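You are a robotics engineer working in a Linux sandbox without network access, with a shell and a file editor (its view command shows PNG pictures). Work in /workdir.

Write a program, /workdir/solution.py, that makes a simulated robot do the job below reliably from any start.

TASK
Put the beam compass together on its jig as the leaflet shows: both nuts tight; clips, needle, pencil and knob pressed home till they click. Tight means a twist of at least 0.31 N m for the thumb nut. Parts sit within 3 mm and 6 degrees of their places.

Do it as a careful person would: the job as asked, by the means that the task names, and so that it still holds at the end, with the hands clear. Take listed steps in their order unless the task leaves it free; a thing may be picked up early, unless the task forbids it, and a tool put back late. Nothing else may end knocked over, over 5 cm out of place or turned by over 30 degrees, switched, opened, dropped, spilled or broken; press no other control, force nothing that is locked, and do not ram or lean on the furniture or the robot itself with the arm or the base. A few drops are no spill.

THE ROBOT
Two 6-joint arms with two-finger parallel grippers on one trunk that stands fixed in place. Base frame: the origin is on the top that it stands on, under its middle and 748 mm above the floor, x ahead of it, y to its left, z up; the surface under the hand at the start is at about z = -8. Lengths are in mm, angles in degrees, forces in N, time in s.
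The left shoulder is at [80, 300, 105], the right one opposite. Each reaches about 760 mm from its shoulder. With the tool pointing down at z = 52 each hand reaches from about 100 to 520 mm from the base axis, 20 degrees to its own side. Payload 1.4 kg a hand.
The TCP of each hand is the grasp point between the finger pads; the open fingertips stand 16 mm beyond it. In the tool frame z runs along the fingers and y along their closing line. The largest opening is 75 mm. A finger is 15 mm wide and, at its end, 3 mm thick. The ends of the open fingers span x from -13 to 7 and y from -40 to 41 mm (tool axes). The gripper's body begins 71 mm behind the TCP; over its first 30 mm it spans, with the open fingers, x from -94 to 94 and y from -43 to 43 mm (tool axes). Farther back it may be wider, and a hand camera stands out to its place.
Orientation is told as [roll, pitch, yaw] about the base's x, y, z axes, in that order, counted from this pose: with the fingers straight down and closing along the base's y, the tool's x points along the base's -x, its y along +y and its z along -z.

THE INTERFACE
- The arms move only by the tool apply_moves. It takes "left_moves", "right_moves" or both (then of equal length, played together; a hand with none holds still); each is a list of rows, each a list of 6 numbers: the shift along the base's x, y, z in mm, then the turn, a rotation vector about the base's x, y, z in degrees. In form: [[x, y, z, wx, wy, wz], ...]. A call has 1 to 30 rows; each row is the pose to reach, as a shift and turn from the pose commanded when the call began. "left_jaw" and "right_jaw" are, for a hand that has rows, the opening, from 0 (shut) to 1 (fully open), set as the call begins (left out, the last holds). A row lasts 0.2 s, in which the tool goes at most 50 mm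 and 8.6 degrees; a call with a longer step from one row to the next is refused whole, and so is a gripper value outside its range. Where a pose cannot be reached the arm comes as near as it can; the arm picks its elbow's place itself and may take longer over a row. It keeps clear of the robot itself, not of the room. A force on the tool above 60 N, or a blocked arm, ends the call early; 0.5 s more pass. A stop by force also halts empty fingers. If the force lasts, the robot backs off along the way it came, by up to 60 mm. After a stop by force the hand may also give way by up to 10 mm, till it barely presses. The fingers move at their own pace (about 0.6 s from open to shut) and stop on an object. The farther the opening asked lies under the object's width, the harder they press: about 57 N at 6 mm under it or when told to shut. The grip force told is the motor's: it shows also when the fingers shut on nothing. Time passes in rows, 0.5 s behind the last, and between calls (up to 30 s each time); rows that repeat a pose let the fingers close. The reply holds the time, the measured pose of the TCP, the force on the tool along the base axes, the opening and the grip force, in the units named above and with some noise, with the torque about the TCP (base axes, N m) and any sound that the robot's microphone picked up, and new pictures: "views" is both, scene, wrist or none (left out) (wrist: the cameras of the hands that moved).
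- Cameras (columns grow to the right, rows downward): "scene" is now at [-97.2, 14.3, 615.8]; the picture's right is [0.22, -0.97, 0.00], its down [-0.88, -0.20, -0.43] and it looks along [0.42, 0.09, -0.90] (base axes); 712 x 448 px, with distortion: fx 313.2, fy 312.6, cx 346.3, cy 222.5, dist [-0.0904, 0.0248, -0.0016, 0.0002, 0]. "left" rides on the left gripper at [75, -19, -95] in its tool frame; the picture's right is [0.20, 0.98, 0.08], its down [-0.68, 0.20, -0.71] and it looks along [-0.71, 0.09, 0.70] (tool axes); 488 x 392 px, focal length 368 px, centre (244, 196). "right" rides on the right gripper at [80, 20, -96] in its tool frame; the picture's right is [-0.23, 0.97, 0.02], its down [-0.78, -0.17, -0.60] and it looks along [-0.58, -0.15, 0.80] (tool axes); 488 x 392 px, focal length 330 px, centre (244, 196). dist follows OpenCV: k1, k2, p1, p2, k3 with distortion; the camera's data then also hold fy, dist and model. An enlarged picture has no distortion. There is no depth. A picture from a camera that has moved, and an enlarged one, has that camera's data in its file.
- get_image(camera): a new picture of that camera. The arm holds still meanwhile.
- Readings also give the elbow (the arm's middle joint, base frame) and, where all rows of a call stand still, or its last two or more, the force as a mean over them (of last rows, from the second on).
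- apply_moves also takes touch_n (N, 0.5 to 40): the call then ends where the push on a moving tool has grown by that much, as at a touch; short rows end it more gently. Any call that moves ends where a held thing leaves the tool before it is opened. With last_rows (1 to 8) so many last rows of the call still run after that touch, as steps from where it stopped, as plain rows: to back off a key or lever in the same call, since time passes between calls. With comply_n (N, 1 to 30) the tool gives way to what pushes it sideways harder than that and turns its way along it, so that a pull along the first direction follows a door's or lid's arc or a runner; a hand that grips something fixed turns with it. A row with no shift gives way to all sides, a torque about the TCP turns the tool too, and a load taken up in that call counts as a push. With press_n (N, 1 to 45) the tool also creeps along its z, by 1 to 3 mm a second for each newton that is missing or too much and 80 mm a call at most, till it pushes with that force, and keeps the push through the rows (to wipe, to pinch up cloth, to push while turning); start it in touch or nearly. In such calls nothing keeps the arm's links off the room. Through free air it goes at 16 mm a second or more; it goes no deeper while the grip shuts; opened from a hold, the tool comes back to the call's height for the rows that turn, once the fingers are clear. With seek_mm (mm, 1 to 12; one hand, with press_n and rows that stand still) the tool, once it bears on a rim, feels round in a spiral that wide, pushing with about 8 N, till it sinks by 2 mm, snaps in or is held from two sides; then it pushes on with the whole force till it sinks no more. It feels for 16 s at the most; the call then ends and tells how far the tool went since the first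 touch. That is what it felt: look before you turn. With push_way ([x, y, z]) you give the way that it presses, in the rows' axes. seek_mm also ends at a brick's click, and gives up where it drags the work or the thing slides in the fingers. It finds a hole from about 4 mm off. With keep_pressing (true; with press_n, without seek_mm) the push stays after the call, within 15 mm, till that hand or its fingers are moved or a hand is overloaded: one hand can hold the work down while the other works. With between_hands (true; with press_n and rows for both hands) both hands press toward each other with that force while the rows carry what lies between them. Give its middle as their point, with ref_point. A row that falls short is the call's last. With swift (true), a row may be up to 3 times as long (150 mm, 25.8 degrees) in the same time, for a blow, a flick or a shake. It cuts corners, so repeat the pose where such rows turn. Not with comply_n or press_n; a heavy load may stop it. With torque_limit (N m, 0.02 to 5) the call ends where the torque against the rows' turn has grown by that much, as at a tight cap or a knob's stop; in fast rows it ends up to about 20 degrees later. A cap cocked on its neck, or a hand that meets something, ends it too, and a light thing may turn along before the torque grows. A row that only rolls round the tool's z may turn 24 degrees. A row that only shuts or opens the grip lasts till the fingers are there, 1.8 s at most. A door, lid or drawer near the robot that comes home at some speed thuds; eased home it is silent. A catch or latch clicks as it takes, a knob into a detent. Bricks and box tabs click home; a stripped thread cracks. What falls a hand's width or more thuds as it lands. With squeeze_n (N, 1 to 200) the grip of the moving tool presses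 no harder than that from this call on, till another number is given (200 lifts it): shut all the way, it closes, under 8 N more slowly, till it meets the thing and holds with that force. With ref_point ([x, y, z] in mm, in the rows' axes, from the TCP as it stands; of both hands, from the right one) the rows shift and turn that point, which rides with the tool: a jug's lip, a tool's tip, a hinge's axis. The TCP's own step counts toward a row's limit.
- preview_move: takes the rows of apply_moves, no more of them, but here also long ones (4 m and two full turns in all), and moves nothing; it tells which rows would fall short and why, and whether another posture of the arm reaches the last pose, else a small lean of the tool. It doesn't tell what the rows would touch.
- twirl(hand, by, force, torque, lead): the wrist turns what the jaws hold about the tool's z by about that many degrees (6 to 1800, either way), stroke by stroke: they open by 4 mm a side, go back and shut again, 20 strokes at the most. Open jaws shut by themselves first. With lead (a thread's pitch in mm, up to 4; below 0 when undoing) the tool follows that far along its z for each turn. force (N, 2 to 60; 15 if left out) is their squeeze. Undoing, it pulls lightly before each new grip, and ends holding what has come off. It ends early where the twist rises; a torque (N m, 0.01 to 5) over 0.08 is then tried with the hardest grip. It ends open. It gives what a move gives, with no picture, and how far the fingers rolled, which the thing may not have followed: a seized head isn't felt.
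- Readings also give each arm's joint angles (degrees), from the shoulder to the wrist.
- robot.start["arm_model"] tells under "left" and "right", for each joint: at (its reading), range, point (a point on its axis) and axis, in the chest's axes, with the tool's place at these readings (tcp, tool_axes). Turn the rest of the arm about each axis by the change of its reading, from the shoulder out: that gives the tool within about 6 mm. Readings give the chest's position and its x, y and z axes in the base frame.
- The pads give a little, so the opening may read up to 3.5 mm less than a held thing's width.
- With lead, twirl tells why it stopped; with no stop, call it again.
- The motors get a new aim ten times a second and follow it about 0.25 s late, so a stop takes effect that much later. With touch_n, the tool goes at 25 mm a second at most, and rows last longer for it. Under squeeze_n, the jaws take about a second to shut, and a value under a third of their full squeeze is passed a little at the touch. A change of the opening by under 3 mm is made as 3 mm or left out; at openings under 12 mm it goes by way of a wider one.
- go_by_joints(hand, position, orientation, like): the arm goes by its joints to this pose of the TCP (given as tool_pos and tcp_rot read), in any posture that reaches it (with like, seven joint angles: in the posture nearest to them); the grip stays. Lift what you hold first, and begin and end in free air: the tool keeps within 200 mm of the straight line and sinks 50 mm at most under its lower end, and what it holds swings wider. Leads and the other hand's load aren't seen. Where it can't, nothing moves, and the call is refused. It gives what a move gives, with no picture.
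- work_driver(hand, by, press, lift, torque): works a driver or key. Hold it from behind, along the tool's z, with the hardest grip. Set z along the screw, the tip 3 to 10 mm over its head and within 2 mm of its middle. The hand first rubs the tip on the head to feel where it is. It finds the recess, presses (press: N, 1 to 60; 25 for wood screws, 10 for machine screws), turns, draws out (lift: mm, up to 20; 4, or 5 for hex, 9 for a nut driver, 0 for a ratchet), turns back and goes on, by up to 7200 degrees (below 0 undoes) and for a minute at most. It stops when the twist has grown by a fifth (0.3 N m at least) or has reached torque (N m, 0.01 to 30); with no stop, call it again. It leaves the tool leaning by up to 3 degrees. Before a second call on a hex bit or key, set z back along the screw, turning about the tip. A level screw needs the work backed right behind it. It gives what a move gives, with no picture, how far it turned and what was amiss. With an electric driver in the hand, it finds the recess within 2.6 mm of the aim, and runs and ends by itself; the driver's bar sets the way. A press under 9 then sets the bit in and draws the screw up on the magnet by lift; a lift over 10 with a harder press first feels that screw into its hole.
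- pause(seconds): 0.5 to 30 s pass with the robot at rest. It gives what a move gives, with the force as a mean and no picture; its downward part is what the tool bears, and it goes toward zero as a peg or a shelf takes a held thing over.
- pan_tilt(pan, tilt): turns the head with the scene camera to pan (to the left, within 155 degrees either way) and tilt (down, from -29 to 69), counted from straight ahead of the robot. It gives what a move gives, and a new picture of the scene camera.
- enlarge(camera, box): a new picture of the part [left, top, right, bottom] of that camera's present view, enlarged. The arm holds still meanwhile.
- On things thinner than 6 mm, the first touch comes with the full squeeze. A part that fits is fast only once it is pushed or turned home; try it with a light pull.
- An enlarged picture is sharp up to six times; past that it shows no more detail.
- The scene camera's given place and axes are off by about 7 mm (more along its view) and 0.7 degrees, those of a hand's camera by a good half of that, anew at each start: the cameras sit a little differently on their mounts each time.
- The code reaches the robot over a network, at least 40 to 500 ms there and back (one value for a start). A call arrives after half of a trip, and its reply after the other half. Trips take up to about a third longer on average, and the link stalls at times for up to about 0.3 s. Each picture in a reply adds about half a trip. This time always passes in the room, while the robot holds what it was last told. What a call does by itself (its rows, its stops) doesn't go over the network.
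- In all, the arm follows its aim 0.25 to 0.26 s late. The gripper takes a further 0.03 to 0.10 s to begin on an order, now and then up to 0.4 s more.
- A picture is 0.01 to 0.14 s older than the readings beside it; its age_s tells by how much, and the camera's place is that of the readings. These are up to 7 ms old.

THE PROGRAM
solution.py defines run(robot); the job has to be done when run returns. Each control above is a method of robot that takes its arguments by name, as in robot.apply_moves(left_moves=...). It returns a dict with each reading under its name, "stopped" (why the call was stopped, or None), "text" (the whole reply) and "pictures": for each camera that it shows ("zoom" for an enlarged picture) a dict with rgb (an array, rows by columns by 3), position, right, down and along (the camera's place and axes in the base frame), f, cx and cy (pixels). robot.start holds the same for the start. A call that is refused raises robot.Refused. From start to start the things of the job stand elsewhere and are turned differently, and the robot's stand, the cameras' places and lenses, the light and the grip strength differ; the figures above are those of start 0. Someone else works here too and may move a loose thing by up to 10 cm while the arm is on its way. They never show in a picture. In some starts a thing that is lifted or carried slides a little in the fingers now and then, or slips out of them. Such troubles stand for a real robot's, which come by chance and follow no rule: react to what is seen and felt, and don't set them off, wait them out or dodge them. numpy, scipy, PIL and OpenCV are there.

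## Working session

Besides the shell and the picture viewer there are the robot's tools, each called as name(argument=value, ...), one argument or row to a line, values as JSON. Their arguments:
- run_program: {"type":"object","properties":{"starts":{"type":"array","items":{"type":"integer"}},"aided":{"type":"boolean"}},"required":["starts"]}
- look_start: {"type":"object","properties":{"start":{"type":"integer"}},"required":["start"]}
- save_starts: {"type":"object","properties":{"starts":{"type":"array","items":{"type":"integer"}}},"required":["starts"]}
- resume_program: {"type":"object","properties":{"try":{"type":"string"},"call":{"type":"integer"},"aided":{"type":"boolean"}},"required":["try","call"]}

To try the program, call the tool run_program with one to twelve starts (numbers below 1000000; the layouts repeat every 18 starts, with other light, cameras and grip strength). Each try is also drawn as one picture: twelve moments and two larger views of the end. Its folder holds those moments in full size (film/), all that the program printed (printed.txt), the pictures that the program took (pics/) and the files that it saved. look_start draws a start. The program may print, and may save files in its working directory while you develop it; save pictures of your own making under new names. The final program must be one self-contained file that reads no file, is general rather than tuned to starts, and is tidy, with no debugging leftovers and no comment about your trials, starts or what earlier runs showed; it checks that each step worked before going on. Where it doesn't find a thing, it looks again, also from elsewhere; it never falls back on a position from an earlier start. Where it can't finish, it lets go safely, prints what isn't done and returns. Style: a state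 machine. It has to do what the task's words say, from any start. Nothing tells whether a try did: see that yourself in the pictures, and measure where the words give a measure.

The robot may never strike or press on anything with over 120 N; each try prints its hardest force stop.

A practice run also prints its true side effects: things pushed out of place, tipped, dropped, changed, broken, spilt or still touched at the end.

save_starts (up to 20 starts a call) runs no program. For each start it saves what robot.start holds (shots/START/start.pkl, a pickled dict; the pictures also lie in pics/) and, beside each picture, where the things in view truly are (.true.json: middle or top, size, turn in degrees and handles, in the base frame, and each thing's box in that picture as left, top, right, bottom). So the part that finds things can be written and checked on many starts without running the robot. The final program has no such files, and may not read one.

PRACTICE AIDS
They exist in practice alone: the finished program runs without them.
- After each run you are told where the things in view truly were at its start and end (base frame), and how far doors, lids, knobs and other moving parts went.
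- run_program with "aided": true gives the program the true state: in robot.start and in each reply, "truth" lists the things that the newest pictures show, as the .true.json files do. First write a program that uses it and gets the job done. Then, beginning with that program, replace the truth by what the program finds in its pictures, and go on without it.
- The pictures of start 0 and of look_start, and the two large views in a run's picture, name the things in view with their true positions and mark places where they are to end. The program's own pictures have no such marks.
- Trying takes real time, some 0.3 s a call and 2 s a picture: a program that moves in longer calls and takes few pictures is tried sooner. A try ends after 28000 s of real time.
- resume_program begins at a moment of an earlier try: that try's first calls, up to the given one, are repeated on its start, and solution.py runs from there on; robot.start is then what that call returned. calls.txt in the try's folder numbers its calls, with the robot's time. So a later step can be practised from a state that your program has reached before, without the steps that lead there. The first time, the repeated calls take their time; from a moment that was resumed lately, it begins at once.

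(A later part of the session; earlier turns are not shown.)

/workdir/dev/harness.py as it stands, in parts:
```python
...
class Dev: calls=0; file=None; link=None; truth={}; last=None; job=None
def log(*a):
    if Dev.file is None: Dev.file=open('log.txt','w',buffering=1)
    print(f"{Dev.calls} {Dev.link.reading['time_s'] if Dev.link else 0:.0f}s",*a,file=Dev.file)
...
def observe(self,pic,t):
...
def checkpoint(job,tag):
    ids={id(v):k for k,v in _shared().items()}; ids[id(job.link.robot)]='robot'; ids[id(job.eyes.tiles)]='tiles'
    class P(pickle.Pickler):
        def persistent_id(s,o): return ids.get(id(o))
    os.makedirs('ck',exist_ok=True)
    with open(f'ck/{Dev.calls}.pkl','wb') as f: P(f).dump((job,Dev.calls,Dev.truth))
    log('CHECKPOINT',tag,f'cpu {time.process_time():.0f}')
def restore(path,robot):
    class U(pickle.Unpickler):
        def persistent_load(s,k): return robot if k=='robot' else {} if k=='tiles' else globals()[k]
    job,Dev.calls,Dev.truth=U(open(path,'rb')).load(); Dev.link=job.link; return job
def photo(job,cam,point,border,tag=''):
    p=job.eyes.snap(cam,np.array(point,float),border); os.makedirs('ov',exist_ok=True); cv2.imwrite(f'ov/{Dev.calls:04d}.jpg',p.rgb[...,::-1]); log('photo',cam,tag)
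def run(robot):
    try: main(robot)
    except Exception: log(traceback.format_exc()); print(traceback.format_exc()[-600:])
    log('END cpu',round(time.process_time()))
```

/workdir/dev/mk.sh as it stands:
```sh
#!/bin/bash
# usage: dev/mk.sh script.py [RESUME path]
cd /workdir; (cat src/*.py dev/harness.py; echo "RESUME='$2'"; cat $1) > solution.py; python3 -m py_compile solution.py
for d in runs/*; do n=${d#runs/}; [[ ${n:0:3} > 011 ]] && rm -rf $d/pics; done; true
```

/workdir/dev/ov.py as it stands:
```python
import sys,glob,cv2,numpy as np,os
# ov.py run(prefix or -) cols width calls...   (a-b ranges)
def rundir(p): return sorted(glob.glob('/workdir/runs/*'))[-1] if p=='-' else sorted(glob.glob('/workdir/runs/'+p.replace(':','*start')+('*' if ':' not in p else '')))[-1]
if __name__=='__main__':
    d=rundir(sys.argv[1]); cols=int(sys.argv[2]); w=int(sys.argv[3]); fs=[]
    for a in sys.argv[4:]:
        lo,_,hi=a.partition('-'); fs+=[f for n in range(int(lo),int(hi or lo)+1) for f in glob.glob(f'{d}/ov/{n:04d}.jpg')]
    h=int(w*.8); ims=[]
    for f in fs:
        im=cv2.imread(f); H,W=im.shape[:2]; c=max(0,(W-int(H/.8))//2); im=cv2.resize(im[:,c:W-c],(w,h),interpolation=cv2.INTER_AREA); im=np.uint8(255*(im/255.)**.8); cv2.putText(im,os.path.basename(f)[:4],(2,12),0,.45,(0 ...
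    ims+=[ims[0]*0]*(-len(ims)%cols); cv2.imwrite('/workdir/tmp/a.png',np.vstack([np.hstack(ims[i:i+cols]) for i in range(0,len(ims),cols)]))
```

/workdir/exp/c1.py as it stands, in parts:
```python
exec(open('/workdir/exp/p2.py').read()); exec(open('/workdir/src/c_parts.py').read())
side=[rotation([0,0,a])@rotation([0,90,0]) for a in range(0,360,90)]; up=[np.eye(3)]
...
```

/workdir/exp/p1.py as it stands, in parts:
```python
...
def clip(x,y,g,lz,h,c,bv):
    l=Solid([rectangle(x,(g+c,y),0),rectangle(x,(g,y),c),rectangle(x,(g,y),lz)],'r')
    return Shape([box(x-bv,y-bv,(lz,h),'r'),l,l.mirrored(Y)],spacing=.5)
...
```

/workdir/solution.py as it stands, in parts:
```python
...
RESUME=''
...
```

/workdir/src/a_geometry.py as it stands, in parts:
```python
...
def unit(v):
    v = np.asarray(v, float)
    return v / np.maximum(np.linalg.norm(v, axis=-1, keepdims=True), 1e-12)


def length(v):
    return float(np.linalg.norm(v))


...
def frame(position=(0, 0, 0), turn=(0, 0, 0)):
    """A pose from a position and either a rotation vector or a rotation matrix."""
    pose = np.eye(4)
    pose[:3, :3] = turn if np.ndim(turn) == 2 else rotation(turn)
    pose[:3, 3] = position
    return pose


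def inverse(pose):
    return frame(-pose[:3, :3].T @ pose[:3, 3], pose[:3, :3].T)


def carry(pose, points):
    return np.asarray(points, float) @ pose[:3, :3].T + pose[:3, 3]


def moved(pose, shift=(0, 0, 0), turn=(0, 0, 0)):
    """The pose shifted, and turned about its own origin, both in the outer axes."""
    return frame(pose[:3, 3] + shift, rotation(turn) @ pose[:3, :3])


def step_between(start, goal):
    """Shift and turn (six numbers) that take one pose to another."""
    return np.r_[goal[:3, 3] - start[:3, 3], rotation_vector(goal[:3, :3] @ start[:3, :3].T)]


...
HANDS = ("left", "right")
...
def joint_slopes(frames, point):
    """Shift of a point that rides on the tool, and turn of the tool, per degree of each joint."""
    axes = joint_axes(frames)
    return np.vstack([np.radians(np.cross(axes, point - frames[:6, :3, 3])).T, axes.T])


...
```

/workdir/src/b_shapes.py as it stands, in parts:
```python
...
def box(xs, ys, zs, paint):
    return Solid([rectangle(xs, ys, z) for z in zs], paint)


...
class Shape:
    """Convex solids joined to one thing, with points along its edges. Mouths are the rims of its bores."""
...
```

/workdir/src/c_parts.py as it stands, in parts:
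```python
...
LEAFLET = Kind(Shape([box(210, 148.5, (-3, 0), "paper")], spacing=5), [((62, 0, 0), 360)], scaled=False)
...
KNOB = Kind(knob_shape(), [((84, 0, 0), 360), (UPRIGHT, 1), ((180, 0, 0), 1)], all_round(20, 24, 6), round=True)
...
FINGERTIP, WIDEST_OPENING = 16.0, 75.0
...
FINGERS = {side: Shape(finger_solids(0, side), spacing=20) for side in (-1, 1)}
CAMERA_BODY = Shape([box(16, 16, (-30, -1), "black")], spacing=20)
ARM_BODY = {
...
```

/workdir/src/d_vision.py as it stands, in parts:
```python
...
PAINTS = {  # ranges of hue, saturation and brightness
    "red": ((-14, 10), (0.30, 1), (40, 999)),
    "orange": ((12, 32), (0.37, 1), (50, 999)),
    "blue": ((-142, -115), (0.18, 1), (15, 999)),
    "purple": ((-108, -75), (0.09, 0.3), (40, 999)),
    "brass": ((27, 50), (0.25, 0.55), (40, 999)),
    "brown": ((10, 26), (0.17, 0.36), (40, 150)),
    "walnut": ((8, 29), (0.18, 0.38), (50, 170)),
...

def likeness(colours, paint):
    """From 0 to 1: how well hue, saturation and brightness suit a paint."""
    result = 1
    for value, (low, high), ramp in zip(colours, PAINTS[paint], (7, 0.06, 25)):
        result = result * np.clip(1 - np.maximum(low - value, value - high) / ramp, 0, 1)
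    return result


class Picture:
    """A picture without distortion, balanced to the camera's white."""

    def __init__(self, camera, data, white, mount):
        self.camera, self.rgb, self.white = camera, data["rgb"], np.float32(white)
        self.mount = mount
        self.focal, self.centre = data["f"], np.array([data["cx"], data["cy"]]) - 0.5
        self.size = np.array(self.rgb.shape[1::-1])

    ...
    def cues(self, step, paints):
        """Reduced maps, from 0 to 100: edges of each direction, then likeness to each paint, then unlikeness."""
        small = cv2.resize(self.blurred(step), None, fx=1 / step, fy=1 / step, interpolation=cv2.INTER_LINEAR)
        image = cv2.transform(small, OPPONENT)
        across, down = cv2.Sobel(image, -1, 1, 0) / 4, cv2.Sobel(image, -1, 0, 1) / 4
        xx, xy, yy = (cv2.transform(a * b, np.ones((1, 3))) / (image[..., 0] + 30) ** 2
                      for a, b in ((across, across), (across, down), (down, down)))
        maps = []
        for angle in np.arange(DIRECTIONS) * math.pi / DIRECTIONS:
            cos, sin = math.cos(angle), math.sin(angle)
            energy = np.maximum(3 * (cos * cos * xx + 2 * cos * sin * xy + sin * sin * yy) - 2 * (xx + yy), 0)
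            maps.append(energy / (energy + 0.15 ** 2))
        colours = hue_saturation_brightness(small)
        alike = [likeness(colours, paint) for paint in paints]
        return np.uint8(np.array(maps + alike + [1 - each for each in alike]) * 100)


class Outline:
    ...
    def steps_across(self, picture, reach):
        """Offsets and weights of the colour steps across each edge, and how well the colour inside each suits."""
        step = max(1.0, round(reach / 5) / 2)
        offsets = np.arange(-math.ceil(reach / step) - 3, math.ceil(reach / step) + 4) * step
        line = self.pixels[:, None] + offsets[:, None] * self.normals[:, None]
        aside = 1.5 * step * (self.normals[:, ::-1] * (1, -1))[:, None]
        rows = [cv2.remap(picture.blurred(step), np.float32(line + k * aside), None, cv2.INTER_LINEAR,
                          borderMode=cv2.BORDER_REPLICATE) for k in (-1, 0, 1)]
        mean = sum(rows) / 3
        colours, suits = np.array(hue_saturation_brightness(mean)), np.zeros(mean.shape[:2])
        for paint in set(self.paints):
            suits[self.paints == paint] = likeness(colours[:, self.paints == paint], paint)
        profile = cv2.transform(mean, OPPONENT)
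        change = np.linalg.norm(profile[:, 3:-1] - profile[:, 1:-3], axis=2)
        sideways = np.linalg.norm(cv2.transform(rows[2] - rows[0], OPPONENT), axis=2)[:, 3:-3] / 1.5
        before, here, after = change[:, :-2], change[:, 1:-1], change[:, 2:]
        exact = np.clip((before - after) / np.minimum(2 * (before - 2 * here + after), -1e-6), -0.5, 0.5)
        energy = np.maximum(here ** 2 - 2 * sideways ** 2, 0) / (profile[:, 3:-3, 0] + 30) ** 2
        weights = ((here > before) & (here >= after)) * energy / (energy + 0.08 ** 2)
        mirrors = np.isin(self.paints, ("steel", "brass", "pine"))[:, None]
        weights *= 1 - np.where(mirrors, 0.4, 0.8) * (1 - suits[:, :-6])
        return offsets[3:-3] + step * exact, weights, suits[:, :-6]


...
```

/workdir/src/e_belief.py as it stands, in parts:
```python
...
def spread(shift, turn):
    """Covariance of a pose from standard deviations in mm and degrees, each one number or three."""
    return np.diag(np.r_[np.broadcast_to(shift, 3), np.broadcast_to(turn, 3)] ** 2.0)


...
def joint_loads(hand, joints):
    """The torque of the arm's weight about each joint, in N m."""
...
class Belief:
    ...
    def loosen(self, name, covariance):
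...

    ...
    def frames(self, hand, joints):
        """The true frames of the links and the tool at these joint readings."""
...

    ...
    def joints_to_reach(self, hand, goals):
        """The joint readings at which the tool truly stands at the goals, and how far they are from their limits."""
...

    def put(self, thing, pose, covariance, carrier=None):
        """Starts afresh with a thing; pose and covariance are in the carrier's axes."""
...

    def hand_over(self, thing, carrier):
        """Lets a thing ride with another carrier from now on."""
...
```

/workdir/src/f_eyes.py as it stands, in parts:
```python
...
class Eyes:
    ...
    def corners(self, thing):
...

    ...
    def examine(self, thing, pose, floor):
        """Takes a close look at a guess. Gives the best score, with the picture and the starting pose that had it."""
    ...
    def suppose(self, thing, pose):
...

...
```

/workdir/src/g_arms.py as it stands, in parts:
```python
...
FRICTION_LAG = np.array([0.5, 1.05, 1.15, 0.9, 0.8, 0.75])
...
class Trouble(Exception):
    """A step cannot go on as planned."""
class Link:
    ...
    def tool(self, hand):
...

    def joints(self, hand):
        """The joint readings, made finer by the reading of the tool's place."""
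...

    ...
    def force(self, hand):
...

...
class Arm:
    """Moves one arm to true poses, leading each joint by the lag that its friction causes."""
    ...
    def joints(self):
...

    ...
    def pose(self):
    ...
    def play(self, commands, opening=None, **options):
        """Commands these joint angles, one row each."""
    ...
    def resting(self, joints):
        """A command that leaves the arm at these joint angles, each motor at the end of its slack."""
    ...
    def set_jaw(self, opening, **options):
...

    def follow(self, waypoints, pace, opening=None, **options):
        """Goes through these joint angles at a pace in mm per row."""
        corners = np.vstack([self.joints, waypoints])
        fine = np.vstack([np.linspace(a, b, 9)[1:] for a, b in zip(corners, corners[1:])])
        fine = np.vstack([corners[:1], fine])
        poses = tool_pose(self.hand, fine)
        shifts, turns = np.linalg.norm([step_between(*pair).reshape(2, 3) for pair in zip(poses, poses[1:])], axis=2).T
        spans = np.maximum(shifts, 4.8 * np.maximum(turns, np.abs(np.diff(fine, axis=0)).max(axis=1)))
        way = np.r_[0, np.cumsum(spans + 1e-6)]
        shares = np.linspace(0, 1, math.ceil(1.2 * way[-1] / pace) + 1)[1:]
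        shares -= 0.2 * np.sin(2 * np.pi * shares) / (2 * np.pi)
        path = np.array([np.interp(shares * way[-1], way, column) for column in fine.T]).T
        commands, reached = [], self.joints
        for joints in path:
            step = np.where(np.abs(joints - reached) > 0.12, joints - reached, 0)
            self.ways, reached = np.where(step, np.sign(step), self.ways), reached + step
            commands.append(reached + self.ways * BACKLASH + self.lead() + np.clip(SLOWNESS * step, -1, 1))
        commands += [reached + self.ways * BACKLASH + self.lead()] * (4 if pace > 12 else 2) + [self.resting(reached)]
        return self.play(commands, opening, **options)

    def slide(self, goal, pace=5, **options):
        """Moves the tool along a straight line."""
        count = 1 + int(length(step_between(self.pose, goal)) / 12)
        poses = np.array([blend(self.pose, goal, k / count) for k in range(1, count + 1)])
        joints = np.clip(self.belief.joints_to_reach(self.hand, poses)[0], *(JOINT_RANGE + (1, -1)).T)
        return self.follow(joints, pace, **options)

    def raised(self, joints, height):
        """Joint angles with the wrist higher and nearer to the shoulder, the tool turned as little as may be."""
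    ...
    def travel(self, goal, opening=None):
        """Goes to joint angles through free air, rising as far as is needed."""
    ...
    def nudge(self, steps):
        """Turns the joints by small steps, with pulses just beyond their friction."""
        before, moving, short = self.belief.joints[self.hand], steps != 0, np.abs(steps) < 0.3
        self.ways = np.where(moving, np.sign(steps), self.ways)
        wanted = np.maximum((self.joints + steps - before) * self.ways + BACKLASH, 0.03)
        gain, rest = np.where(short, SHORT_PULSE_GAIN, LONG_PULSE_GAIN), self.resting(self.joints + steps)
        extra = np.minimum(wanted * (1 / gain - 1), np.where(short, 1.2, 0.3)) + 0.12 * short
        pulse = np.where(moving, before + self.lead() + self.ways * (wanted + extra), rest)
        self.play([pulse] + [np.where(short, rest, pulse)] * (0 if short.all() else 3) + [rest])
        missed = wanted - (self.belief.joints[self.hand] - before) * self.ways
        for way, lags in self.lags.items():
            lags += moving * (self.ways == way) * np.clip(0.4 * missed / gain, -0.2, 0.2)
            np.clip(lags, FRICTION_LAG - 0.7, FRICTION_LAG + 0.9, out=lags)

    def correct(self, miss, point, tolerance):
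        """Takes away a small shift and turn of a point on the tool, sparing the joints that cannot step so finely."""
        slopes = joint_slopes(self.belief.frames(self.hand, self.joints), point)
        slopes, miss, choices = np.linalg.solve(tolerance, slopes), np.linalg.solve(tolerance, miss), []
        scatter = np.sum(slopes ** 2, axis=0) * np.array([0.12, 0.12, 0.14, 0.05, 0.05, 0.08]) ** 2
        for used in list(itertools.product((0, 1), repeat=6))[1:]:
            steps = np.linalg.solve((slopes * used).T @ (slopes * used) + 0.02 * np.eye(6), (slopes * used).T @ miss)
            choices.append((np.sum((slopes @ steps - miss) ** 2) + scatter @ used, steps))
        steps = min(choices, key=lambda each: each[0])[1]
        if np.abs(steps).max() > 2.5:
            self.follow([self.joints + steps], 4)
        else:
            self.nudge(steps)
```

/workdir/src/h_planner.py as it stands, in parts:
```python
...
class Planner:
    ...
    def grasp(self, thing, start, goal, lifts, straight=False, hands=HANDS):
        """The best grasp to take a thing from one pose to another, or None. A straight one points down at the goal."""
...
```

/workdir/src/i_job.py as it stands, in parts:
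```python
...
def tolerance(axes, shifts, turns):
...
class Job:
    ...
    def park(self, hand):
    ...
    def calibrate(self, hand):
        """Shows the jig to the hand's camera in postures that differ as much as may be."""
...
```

```bash
cd /workdir && python3 - <<'E'
p='src/d_vision.py'; s=open(p).read()
a=s.index('def likeness'); b=s.index('class Picture')
s=s[:a]+'''def likeness(colours, paint, glossy):
    """From 0 to 1: how well hue, saturation and brightness suit a paint, which gloss may wash out."""
    ranges, result = np.float32(PAINTS[paint]), 1
    if glossy:
        ranges = ranges * np.float32([[1, 1], [0.5, 1.2], [0.7, 1.5]]) + np.float32([[-14, 5], [0, 0.02], [0, 0]])
    for value, (low, high), ramp in zip(colours, ranges, (7, 0.06, 25)):
        result = result * np.clip(1 - np.maximum(low - value, value - high) / ramp, 0, 1)
    return result


'''+s[b:]
s=s.replace('self.mount = mount\n','self.mount, self.glossy = mount, camera in HANDS\n').replace('likeness(colours, paint) for','likeness(colours, paint, self.glossy) for').replace('self.paints == paint], paint)','self.paints == paint], paint, picture.glossy)')
open(p,'w').write(s)
E
cat >> src/i_job.py <<'E'

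    def aim(self, arm, look, miss, allowed, tries):
        """Looks and corrects by turns until the miss, a step and the point that it is about, is small enough."""
        for count in range(tries + 1):
            look()
            step, point = miss()
            if np.abs(np.linalg.solve(allowed, step)).max() < 1:
                return True
            if count < tries:
                arm.correct(step, point, allowed)
        return False

    def take(self, thing, grasp, lift):
        arm, belief = self.arms[grasp.hand], self.belief

        def goal(back):
            return belief.pose(thing) @ grasp.tool @ frame(-Z * back)

        def look(border=15):
            if self.eyes.look(arm.hand, [thing], border=border) == [False]:
                raise Trouble(f"the {thing.name} is not where it was")

        def miss(back):
            tip = frame(Z * FINGERTIP)
            return step_between(arm.pose @ tip, goal(back) @ tip), carry(arm.pose, Z * FINGERTIP)

        arm.travel(arm.raised(belief.joints_to_reach(arm.hand, goal(grasp.standoff))[0], 45), max(grasp.opening, 50))
        look(30)
        spare = (grasp.opening - grasp.width) / 2
        for back, allowed in ((grasp.standoff, (2, spare / 4, 2)), (0, (1.2, 1.5, 1))):
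            arm.slide(goal(back), 8 if back else 4, opening=grasp.opening)
            self.aim(arm, look, lambda: miss(back), tolerance(arm.pose, allowed, 1.5), 4)
        arm.set_jaw(0)
        belief.hand_over(thing, arm.hand)
        belief.loosen(thing, spread(1.5, 2))
        arm.slide(moved(arm.pose, Z * lift), 6)
        look()
E
cat >> dev/harness.py <<'E'
def aim(self,arm,look,miss,allowed,tries):
    def m():
        s,p=miss(); ax=unit(allowed.T); log('  miss',ax@s,'F',self.link.force(arm.hand)); return s,p
    return _aim(self,arm,look,m,allowed,tries)
_aim=Job.aim; Job.aim=aim
def nudge(self,steps):
    q=self.joints.copy(); _nudge(self,steps); log('  nudge',steps,'got',self.joints-q)
_nudge=Arm.nudge; Arm.nudge=nudge
E
cat > dev/x2.py <<'E'
def main(robot):
    J=restore(RESUME,robot); B=J.belief; E=J.eyes; T=J.things
    t=[v for k,v in Dev.truth.items() if k[0]=='wooden knob'][0]
    r=E.examine(T['knob'],KNOB.resting((84,0,0),0,np.r_[t['centre'][:2],-5]+(-3,-13,0),1),-8); log(r[0]); E.suppose(T['knob'],r[2]); E.observe(r[1],T['knob'])
    for h in HANDS:
        J.calibrate(h); J.park(h)
        for k in ('foot','joints'): s=B.slots[h,k]; log(h,k,B.values[s],np.sqrt(np.diag(B.covariance)[s]))
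    checkpoint(J,'calibrated')
    t=T['needle head']; goal=lambda: B.pose(J.jig)@frame(np.array((-75,0,56.2))*B.scale)
    t0=time.process_time(); g=J.planner.grasp(t,B.pose(t),goal(),(15,20)); log('grasp',g.hand,g.tool[:3].T,g.opening,g.standoff,g.cost,time.process_time()-t0)
    J.take(t,g,25); arm=J.arms[g.hand]; log('opening',arm.opening)
    arm.travel(arm.raised(B.joints_to_reach(arm.hand,goal()@inverse(t.pose))[0],40))
    for cam in (arm.hand,'scene'): E.look(cam,[J.jig,t],np.vstack([E.corners(t),goal()[:3,3]]),25)
    checkpoint(J,'over')
E
dev/mk.sh dev/x2.py /workdir/runs/014_start2/ck/104.pkl
```

```text
(no output)
```

resume_program(
  try="014_start2",
  call=104,
)

```text
start 2: the program ran to its end; ended at 200 s after 35 calls; force stops 0; side effects: none; picture: runs/015_start2/film.png
truly, at the start (base frame, mm): needle head middle [406.0, 161.0, 26.0], turned 63.0 degrees; pencil head middle [336.0, 346.0, 35.0], turned -176.0 degrees; compass beam middle [323.0, -289.0, 24.0], turned 4.0 degrees; pressure pad middle [241.0, 317.0, 19.0], turned -87.0 degrees; pressure pad middle [245.0, 242.0, 19.0], turned -87.0 degrees; thumb nut middle [188.0, 335.0, 14.0], turned 152.0 degrees; end clip middle [394.0, -75.0, 6.0], turned 95.0 degrees; thumb nut middle [290.0, 226.0, 14.0], turned -145.0 degrees; end clip middle [366.0, -201.0, 15.0], turned 179.0 degrees; compass needle middle [200.0, -203.0, 65.0], turned -86.0 degrees; holder pencil middle [204.0, -253.0, 70.0], turned -86.0 degrees; wooden knob middle [172.0, -155.0, 10.0], turned 160.0 degrees; beam board middle [320.0, -242.0, 31.0], turned -86.0 degrees; head board middle [249.0, 280.0, 7.0], turned -87.0 degrees; white t-shirt middle [356.0, -543.0, 37.0],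 its own corners (two of the hem, then the upper outer ends) [[353.0, -481.0, 4.0], [360.0, -544.0, 4.0], [264.0, -586.0, 4.0], [432.0, -491.0, 4.0]], the middle of its top edge [356.0, -634.0, 6.0], 19% lying open; flag middle [342.0, 549.0, 17.0], its own corners [[316.0, 472.0, 4.0], [282.0, 567.0, 0.0], [284.0, 633.0, 0.0], [439.0, 520.0, 1.0]], 36% lying open
truly, at the end (base frame, mm): needle head middle [406.0, 161.0, 26.0], turned 63.0 degrees; pencil head middle [336.0, 346.0, 35.0], turned -176.0 degrees; compass beam middle [323.0, -289.0, 24.0], turned 4.0 degrees; pressure pad middle [241.0, 317.0, 19.0], turned -87.0 degrees; pressure pad middle [245.0, 242.0, 19.0], turned -87.0 degrees; thumb nut middle [188.0, 335.0, 14.0], turned 152.0 degrees; end clip middle [394.0, -75.0, 6.0], turned 95.0 degrees; thumb nut middle [290.0, 226.0, 14.0], turned -145.0 degrees; end clip middle [366.0, -201.0, 15.0], turned 179.0 degrees; compass needle middle [200.0, -203.0, 65.0], turned -86.0 degrees; holder pencil middle [204.0, -253.0, 70.0], turned -86.0 degrees; wooden knob middle [172.0, -155.0, 10.0], turned 160.0 degrees; white t-shirt middle [356.0, -543.0, 37.0], its own corners (two of the hem, then the upper outer ends) [[353.0, -481.0, 4.0], [360.0, -544.0, 4.0], [264.0, -586.0, 4.0], [432.0, -491.0, 4.0]], the middle of its top edge [356.0, -634.0, 6.0], 19% lying open; beam board middle [320.0, -242.0, 31.0], turned -86.0 degrees; head board middle [249.0, 280.0, 7.0], turned -87.0 degrees; laundry tray middle [350.0, -542.0, 25.0], turned -88.0 degrees
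571, in run
    try: main(robot)
         ~~~~^^^^^^^
  File "solution.py", line 1593, in main
    J.take(t,g,25); arm=J.arms[g.hand]; log('opening',arm.opening)
    ~~~~~~^^^^^^^^
  File "solution.py", line 1503, in take
    arm.travel(arm.raised(belief.joints_to_reach(arm.hand, goal(grasp.standoff))[0], 45), max(grasp.opening, 50))
    ~~~~~~~~~~^^^^^^^^^^^^^^^^^^^^^^^^^^^^^^^^^^^^^^^^^^^^^^^^^^^^^^^^^^^^^^^^^^^^^^^^^^^^^^^^^^^^^^^^^^^^^^^^^^^
  File "solution.py", line 1297, in travel
    raise Trouble(f"the {self.hand} arm has no free way")
<run_path>.Trouble: the left arm has no free way
```

```bash
cd /workdir && cat $(ls -d runs/* | tail -1)/log.txt;  python3 dev/ov.py - 6 230 105 147-200
```

```text
105 98s 0.5397014128518549
105 98s    see scene knob True [0.54 e0.67 c0.52 sh1.00 su1] [0.53 e0.67 c0.51 sh1.00 su1] d 2.1mm 9.1deg
110 106s    see left jig True [0.82 e0.83 c0.98 sh0.96 su3] d 16.2mm 4.7deg
113 114s    see left jig True [0.78 e0.83 c0.90 sh0.91 su5] d 6.8mm 0.5deg
116 126s    see left jig True [0.87 e0.88 c0.99 sh1.00 su4] d 4.1mm 0.8deg
118 130s    see left jig True [0.87 e0.88 c0.99 sh0.77 su1] d 0.9mm 0.2deg
121 144s    see left jig True [0.80 e0.83 c0.98 sh0.94 su7] d 3.4mm 0.6deg
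122 150s left foot [ 9.18 -6.41 -5.86 -0.37 -0.86 -0.  ] [2.59 2.34 2.84 0.27 0.25 0.1 ]
122 150s left joints [0.26 0.44 0.19 2.7  1.1  2.82] [0.4  0.27 0.82 0.62 0.18 0.31]
127 156s    see right jig True [0.80 e0.84 c0.97 sh0.92 su11] d 29.5mm 6.2deg
130 164s    see right jig True [0.73 e0.80 c0.90 sh0.78 su15] d 12.3mm 1.0deg
133 176s    see right jig True [0.82 e0.85 c0.97 sh0.92 su5] d 4.0mm 0.8deg
135 180s    see right jig True [0.87 e0.88 c0.98 sh0.68 su2] d 1.0mm 0.3deg
138 194s    see right jig True [0.80 e0.85 c0.99 sh0.99 su13] d 5.5mm 0.7deg
139 199s right foot [17.63  5.21 -6.66  0.15 -1.19  0.  ] [2.5  2.02 2.67 0.27 0.26 0.1 ]
139 199s right joints [-0.7   0.48  0.38  6.12 -0.65  5.41] [0.37 0.27 0.74 0.58 0.19 0.3 ]
139 199s CHECKPOINT calibrated cpu 2
139 199s grasp left [[-0.96  0.26 -0.13]
 [ 0.26  0.97  0.  ]
 [ 0.13 -0.03 -0.99]
 [-0.52  0.14 45.66]] 37.622 31.32185892298927 0.9455242663395816 0.114811985
139 199s Traceback (most recent call last):
  File "solution.py", line 1571, in run
    try: main(robot)
         ~~~~^^^^^^^
  File "solution.py", line 1593, in main
    J.take(t,g,25); arm=J.arms[g.hand]; log('opening',arm.opening)
    ~~~~~~^^^^^^^^
  File "solution.py", line 1503, in take
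    arm.travel(arm.raised(belief.joints_to_reach(arm.hand, goal(grasp.standoff))[0], 45), max(grasp.opening, 50))
    ~~~~~~~~~~^^^^^^^^^^^^^^^^^^^^^^^^^^^^^^^^^^^^^^^^^^^^^^^^^^^^^^^^^^^^^^^^^^^^^^^^^^^^^^^^^^^^^^^^^^^^^^^^^^^
  File "solution.py", line 1297, in travel
    raise Trouble(f"the {self.hand} arm has no free way")
<run_path>.Trouble: the left arm has no free way

139 199s END cpu 2
```

View /workdir/tmp/a.png

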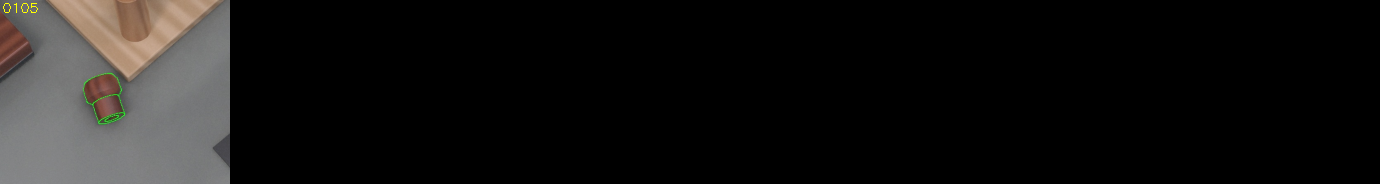

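```bash
cd /workdir && head -2 runs/015_start2/calls.txt; tail -1 runs/015_start2/calls.txt; sed -i 's/"brown": ((10, 26), (0.17, 0.36)/"brown": ((3, 26), (0.14, 0.36)/' src/d_vision.py
cat > dev/x2.py <<'E'
def main(robot):
    J=restore(RESUME,robot); B=J.belief; E=J.eyes; T=J.things
    J.room.fixtures.pop(); B.put(T['leaflet'],B.pose(J.jig)@LEAFLET.resting((62,0,0),0,(0,290,0),1),spread((30,30,3),(3,3,5))); E.look('scene',[T['leaflet']],border=40)
    checkpoint(J,'calibrated')
    t=T['needle head']; goal=lambda: B.pose(J.jig)@frame(np.array((-75,0,56.2))*B.scale)
    t0=time.process_time(); g=J.planner.grasp(t,B.pose(t),goal(),(15,20)); log('grasp',g.hand,g.tool[:3,1:].T.ravel(),g.opening,g.standoff,g.cost,time.process_time()-t0)
    J.take(t,g,25); arm=J.arms[g.hand]; log('opening',arm.opening)
    arm.travel(arm.raised(B.joints_to_reach(arm.hand,goal()@inverse(t.pose))[0],40))
    for cam in (arm.hand,'scene'): E.look(cam,[J.jig,t],np.vstack([E.corners(t),goal()[:3,3]]),25)
    checkpoint(J,'over')
E
python3 - <<'E'
p='dev/harness.py'; s=open(p).read()
s=s.replace("print(traceback.format_exc()[-600:])","print('crashed')").replace("log(traceback.format_exc())","log('\\n'.join(l for l in traceback.format_exc().split('\\n') if not l.startswith('    ')))").replace("    log('END cpu',round(time.process_time()))","    log('END cpu',round(time.process_time()))\n    if QUIET: robot.pan_tilt(pan=0,tilt=-29)\nQUIET=True")
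open(p,'w').write(s)
E
dev/mk.sh dev/x2.py /workdir/runs/015_start2/ck/139.pkl
```

```text
1 0.9 s go_by_joints
2 7.4 s apply_moves
139 199.4 s apply_moves
```

resume_program(
  try="015_start2",
  call=139,
)

```text
start 2: the program ran to its end; ended at 241 s after 28 calls; force stops 0; side effects: beam head needle is still touched; picture: runs/016_start2/film.png
truly, at the start (base frame, mm): needle head middle [406.0, 161.0, 26.0], turned 63.0 degrees; pencil head middle [336.0, 346.0, 35.0], turned -176.0 degrees; compass beam middle [323.0, -289.0, 24.0], turned 4.0 degrees; pressure pad middle [241.0, 317.0, 19.0], turned -87.0 degrees; pressure pad middle [245.0, 242.0, 19.0], turned -87.0 degrees; thumb nut middle [188.0, 335.0, 14.0], turned 152.0 degrees; end clip middle [394.0, -75.0, 6.0], turned 95.0 degrees; thumb nut middle [290.0, 226.0, 14.0], turned -145.0 degrees; end clip middle [366.0, -201.0, 15.0], turned 179.0 degrees; compass needle middle [200.0, -203.0, 65.0], turned -86.0 degrees; holder pencil middle [204.0, -253.0, 70.0], turned -86.0 degrees; wooden knob middle [172.0, -155.0, 10.0], turned 160.0 degrees; beam board middle [320.0, -242.0, 31.0], turned -86.0 degrees; head board middle [249.0, 280.0, 7.0], turned -87.0 degrees; white t-shirt middle [356.0, -543.0, 37.0], its own corners (two of the hem, then the upper outer ends) [[353.0, -481.0, 4.0], [360.0, -544.0, 4.0], [264.0, -586.0, 4.0], [432.0, -491.0, 4.0]], the middle of its top edge [356.0, -634.0, 6.0], 19% lying open; flag middle [342.0, 549.0, 17.0], its own corners [[316.0, 472.0, 4.0], [282.0, 567.0, 0.0], [284.0, 633.0, 0.0], [439.0, 520.0, 1.0]], 36% lying open
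truly, at the end (base frame, mm): needle head middle [276.0, 89.0, 120.0], turned -87.0 degrees; thumb nut middle [290.0, 226.0, 14.0], turned -145.0 degrees; compass jig middle [281.0, 11.0, 43.0], turned -87.0 degrees; head board middle [249.0, 280.0, 7.0], turned -87.0 degrees; compass leaflet middle [586.0, 35.0, 132.0], turned -85.0 degrees; laundry tray middle [350.0, -542.0, 25.0], turned -88.0 degrees
truly, parts that move: light switch rocker turns from -7 (shut) to 7 (open) degrees: 7 at the start, 7 to 7 on the way, 7 at the end
```

```bash
cd /workdir && cat $(ls -d runs/* | tail -1)/log.txt;  python3 dev/ov.py - 5 270 140-200
```

```text
141 201s    see scene leaflet True [0.81 e0.87 c0.86 sh1.00 su4] d 8.4mm 3.2deg
141 201s CHECKPOINT calibrated cpu 0
141 201s grasp left [ 0.5   0.87  0.    0.    0.   -1.    0.    0.   45.7 ] 37.622 30.75 0.7462039715456349 0.09967245899999999
143 206s    see left needle head True [0.81 e0.85 c0.99 sh1.00 su14] d 8.7mm 1.0deg
145 210s    see left needle head True [0.85 e0.86 c1.00 sh0.97 su3] d 1.3mm 0.1deg
145 210s   miss [-0.71 -1.99 -5.85  0.71 -0.59 -0.12] F [ 0.  -1.1 -1. ]
146 212s   nudge [ 0.   -1.02  0.   -0.21 -0.17  0.17] got [ 0.07 -0.31 -0.07 -0.27 -0.44  0.3 ]
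147 212s    see left needle head True [0.85 e0.87 c0.99 sh0.98 su5] d 1.0mm 0.2deg
147 212s   miss [-0.85  0.71 -3.81 -0.16 -0.65  0.3 ] F [ 6.1 -2.5  0.9]
148 214s   nudge [ 0.   -0.68  0.    0.11  0.36 -0.22] got [ 0.01 -0.16  0.04  0.19  0.63 -0.2 ]
149 214s    see left needle head True [0.86 e0.88 c1.00 sh0.99 su6] d 1.0mm 0.2deg
149 214s   miss [ 0.13 -2.45 -3.41  0.5  -0.21  0.01] F [ 4.  -2.   1.3]
150 216s   nudge [ 0.   -0.56  0.   -0.26 -0.46  0.  ] got [ 0.04 -0.52  0.   -0.43 -0.7  -0.  ]
151 216s    see left needle head True [0.84 e0.86 c1.00 sh0.99 su8] d 1.3mm 0.2deg
151 216s   miss [-0.1   1.55  0.06 -0.89 -0.16 -0.03] F [ 2.6 -1.6  1.1]
153 219s    see left needle head True [0.86 e0.87 c1.00 sh0.93 su2] d 0.8mm 0.1deg
153 219s   miss [-1.11 -2.09 -0.72  0.2  -0.21  0.16] F [-3.2  1.2 -0.6]
154 221s   nudge [ 0.   -0.15  0.   -0.46 -0.14  0.  ] got [ 0.   -0.04  0.   -0.33 -0.33  0.01]
155 221s    see left needle head True [0.87 e0.88 c1.00 sh0.93 su2] d 0.6mm 0.1deg
155 221s   miss [-1.46 -0.24 -0.53 -0.28 -0.34  0.17] F [ 3.5 -1.3  1. ]
156 223s   nudge [ 0.   -0.14  0.   -0.21  0.3  -0.1 ] got [-0.04 -0.02  0.   -0.28  0.61 -0.1 ]
157 223s    see left needle head True [0.86 e0.87 c1.00 sh0.93 su3] d 0.7mm 0.1deg
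157 223s   miss [ 1.24 -0.95 -0.95 -0.04  0.41 -0.  ] F [ 2.9 -0.5  0.8]
158 225s   nudge [ 0.    0.    0.    0.   -0.53  0.  ] got [ 0.    0.    0.   -0.01 -0.3  -0.  ]
159 225s    see left needle head True [0.85 e0.86 c1.00 sh0.93 su2] d 0.6mm 0.1deg
159 225s   miss [ 0.16  0.02 -0.75 -0.31  0.11 -0.06] F [ 2.9 -0.1  0.9]
162 229s    see left needle head True [0.88 e0.88 c1.00 sh0.85 su0] d 0.1mm 0.2deg
162 229s opening 16.3
165 238s    see left jig True [0.79 e0.84 c0.93 sh0.45 su6] d 2.6mm 0.3deg
165 238s    see left needle head True [0.74 e0.81 c0.78 sh0.85 su0] d 0.1mm 0.0deg
166 238s    see scene jig True [0.77 e0.85 c0.78 sh0.33 su1] d 0.9mm 0.0deg
166 238s    see scene needle head True [0.64 e0.73 c0.75 sh0.49 su5] [0.71 e0.79 c0.77 sh0.49 su1] d 1.8mm 0.1deg
166 238s CHECKPOINT over cpu 1
166 238s END cpu 1
```

View /workdir/tmp/a.png

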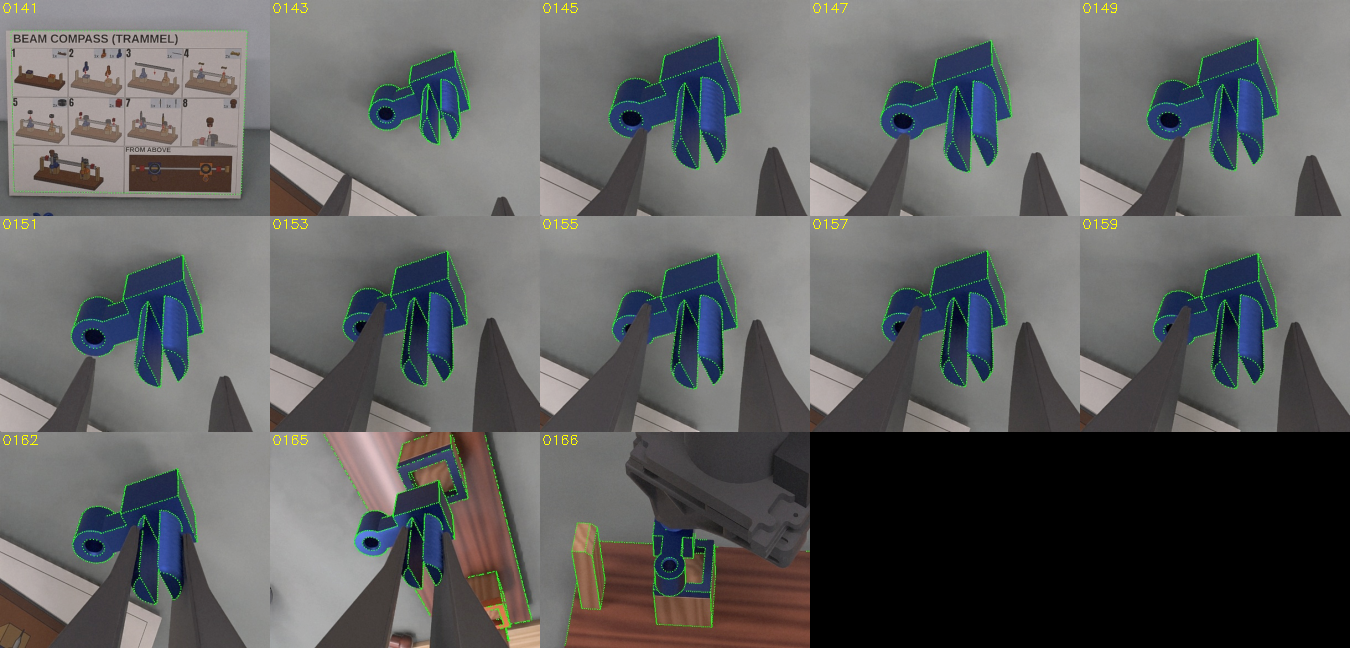

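```bash
cd /workdir && python3 - <<'E'
p='src/g_arms.py'; s=open(p).read()
a=s.index('        missed = wanted - '); b=s.index('    def correct(')
s=s[:a]+'''        self.learn(moving * (wanted - (self.belief.joints[self.hand] - before) * self.ways) * np.where(short, 1.3, 0.75))

    def learn(self, shortfall):
        for way, lags in self.lags.items():
            lags += (self.ways == way) * np.clip(shortfall, -0.5, 0.5)
            np.clip(lags, 0.1, 2 * FRICTION_LAG + 0.3, out=lags)

'''+s[b:]
s=s.replace('''        return self.play(commands, opening, **options)

    def slide''','''        self.play(commands, opening, **options)
        if free:
            self.learn(0.6 * (np.abs(path[-1] - path[-min(len(path), 5)]) > 0.4) * (reached - self.joints) * self.ways)

    def slide''').replace('def follow(self, waypoints, pace, opening=None, **options)','def follow(self, waypoints, pace, opening=None, free=True, **options)').replace('        return self.follow(joints, pace, **options)','        self.follow(joints, pace, **options)')
s+='''
    def lowering(self, point):
        """How a point on the tool moves, for each mm that it sinks, when the shoulder alone lowers it."""
        slopes = joint_slopes(self.belief.frames(self.hand, self.joints), point)[:, 1]
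        return slopes / -slopes[2]

    def dip(self, point, depth, pace=2):
        """Lowers or lifts a point with the shoulder alone, so that the other joints keep their aim."""
        self.follow([self.joints + np.eye(6)[1] * length(self.lowering(point)[3:]) * depth], pace, free=depth < 0)
'''
open(p,'w').write(s)
p='src/c_parts.py'; s=open(p).read()
s=s.replace('CAMERA_BODY = Shape([box(16, 16, (-30, -1), "black")], spacing=20)','CAMERA_BODY = Shape([box(21, 21, (-30, -1), "black")], spacing=20)')
open(p,'w').write(s)
E
cat >> dev/harness.py <<'E'
def follow(self,way,pace,*a,**k):
    q=self.joints.copy(); lags={w:l.copy() for w,l in self.lags.items()}; _follow(self,way,pace,*a,**k)
    if k.get('free',True):
        with open('lags.txt','a') as f: print(*np.r_[HANDS.index(self.hand),pace,self.joints,joint_loads(self.hand,self.joints),self.ways,way[-1]-(way[-2] if len(way)>1 else q),np.where(self.ways>0,lags[1],lags[-1])+(way[-1]-self.joints)*self.ways].round(2),file=f)
_follow=Arm.follow; Arm.follow=follow
E
cat > dev/x3.py <<'E'
def main(robot):
    J=restore(RESUME,robot); B=J.belief; E=J.eyes; T=J.things; t=T['needle head']; arm=J.arms['left']
    photo(J,'scene',arm.pose[:3,3]+Z*60,110)
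    goal=lambda h: B.pose(J.jig)@frame(np.array((-75,0,63.2))*B.scale+Z*h)
    def look(cams=('left',)):
        for cam in cams: E.look(cam,[J.jig,t],np.vstack([E.corners(t),carry(goal(0),[(-20,-20,-10),(20,20,-10),(20,-20,-10),(-20,20,-10)])]),10)
    miss=lambda h:(step_between(B.pose(t),goal(0))-arm.lowering(B.pose(t)[:3,3])*h,B.pose(t)[:3,3])
    for k in range(5):
        arm.slide(goal(6)@inverse(t.pose),5); look(('left','scene'))
        tol=tolerance(goal(0),(.25,.25,2.5),(2,2,.6)); tol[:,2]=arm.lowering(B.pose(t)[:3,3])*2.5
        ok=J.aim(arm,look,lambda:miss(3.5),tol,10)
        m=miss(0); arm.dip(m[1],-m[0][2]+5); look(); log('DIP',ok,step_between(goal(0),B.pose(t)),J.link.force('left'),arm.lags)
        arm.slide(moved(arm.pose,Z*25),6); look()
E
dev/mk.sh dev/x3.py /workdir/runs/016_start2/ck/166.pkl
```

```text
(no output)
```

resume_program(
  try="016_start2",
  call=166,
)

```text
start 2: the program ran to its end; ended at 341 s after 96 calls; force stops 0; side effects: beam head needle is still touched; picture: runs/017_start2/film.png
truly, at the start (base frame, mm): needle head middle [406.0, 161.0, 26.0], turned 63.0 degrees; pencil head middle [336.0, 346.0, 35.0], turned -176.0 degrees; compass beam middle [323.0, -289.0, 24.0], turned 4.0 degrees; pressure pad middle [241.0, 317.0, 19.0], turned -87.0 degrees; pressure pad middle [245.0, 242.0, 19.0], turned -87.0 degrees; thumb nut middle [188.0, 335.0, 14.0], turned 152.0 degrees; end clip middle [394.0, -75.0, 6.0], turned 95.0 degrees; thumb nut middle [290.0, 226.0, 14.0], turned -145.0 degrees; end clip middle [366.0, -201.0, 15.0], turned 179.0 degrees; compass needle middle [200.0, -203.0, 65.0], turned -86.0 degrees; holder pencil middle [204.0, -253.0, 70.0], turned -86.0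 degrees; wooden knob middle [172.0, -155.0, 10.0], turned 160.0 degrees; beam board middle [320.0, -242.0, 31.0], turned -86.0 degrees; head board middle [249.0, 280.0, 7.0], turned -87.0 degrees; white t-shirt middle [356.0, -543.0, 37.0], its own corners (two of the hem, then the upper outer ends) [[353.0, -481.0, 4.0], [360.0, -544.0, 4.0], [264.0, -586.0, 4.0], [432.0, -491.0, 4.0]], the middle of its top edge [356.0, -634.0, 6.0], 19% lying open; flag middle [342.0, 549.0, 17.0], its own corners [[316.0, 472.0, 4.0], [282.0, 567.0, 0.0], [284.0, 633.0, 0.0], [439.0, 520.0, 1.0]], 36% lying open
truly, at the end (base frame, mm): needle head middle [280.0, 85.0, 109.0], turned -86.0 degrees; compass jig middle [281.0, 11.0, 43.0], turned -87.0 degrees; compass leaflet middle [586.0, 35.0, 132.0], turned -85.0 degrees; laundry tray middle [350.0, -542.0, 25.0], turned -88.0 degrees
```

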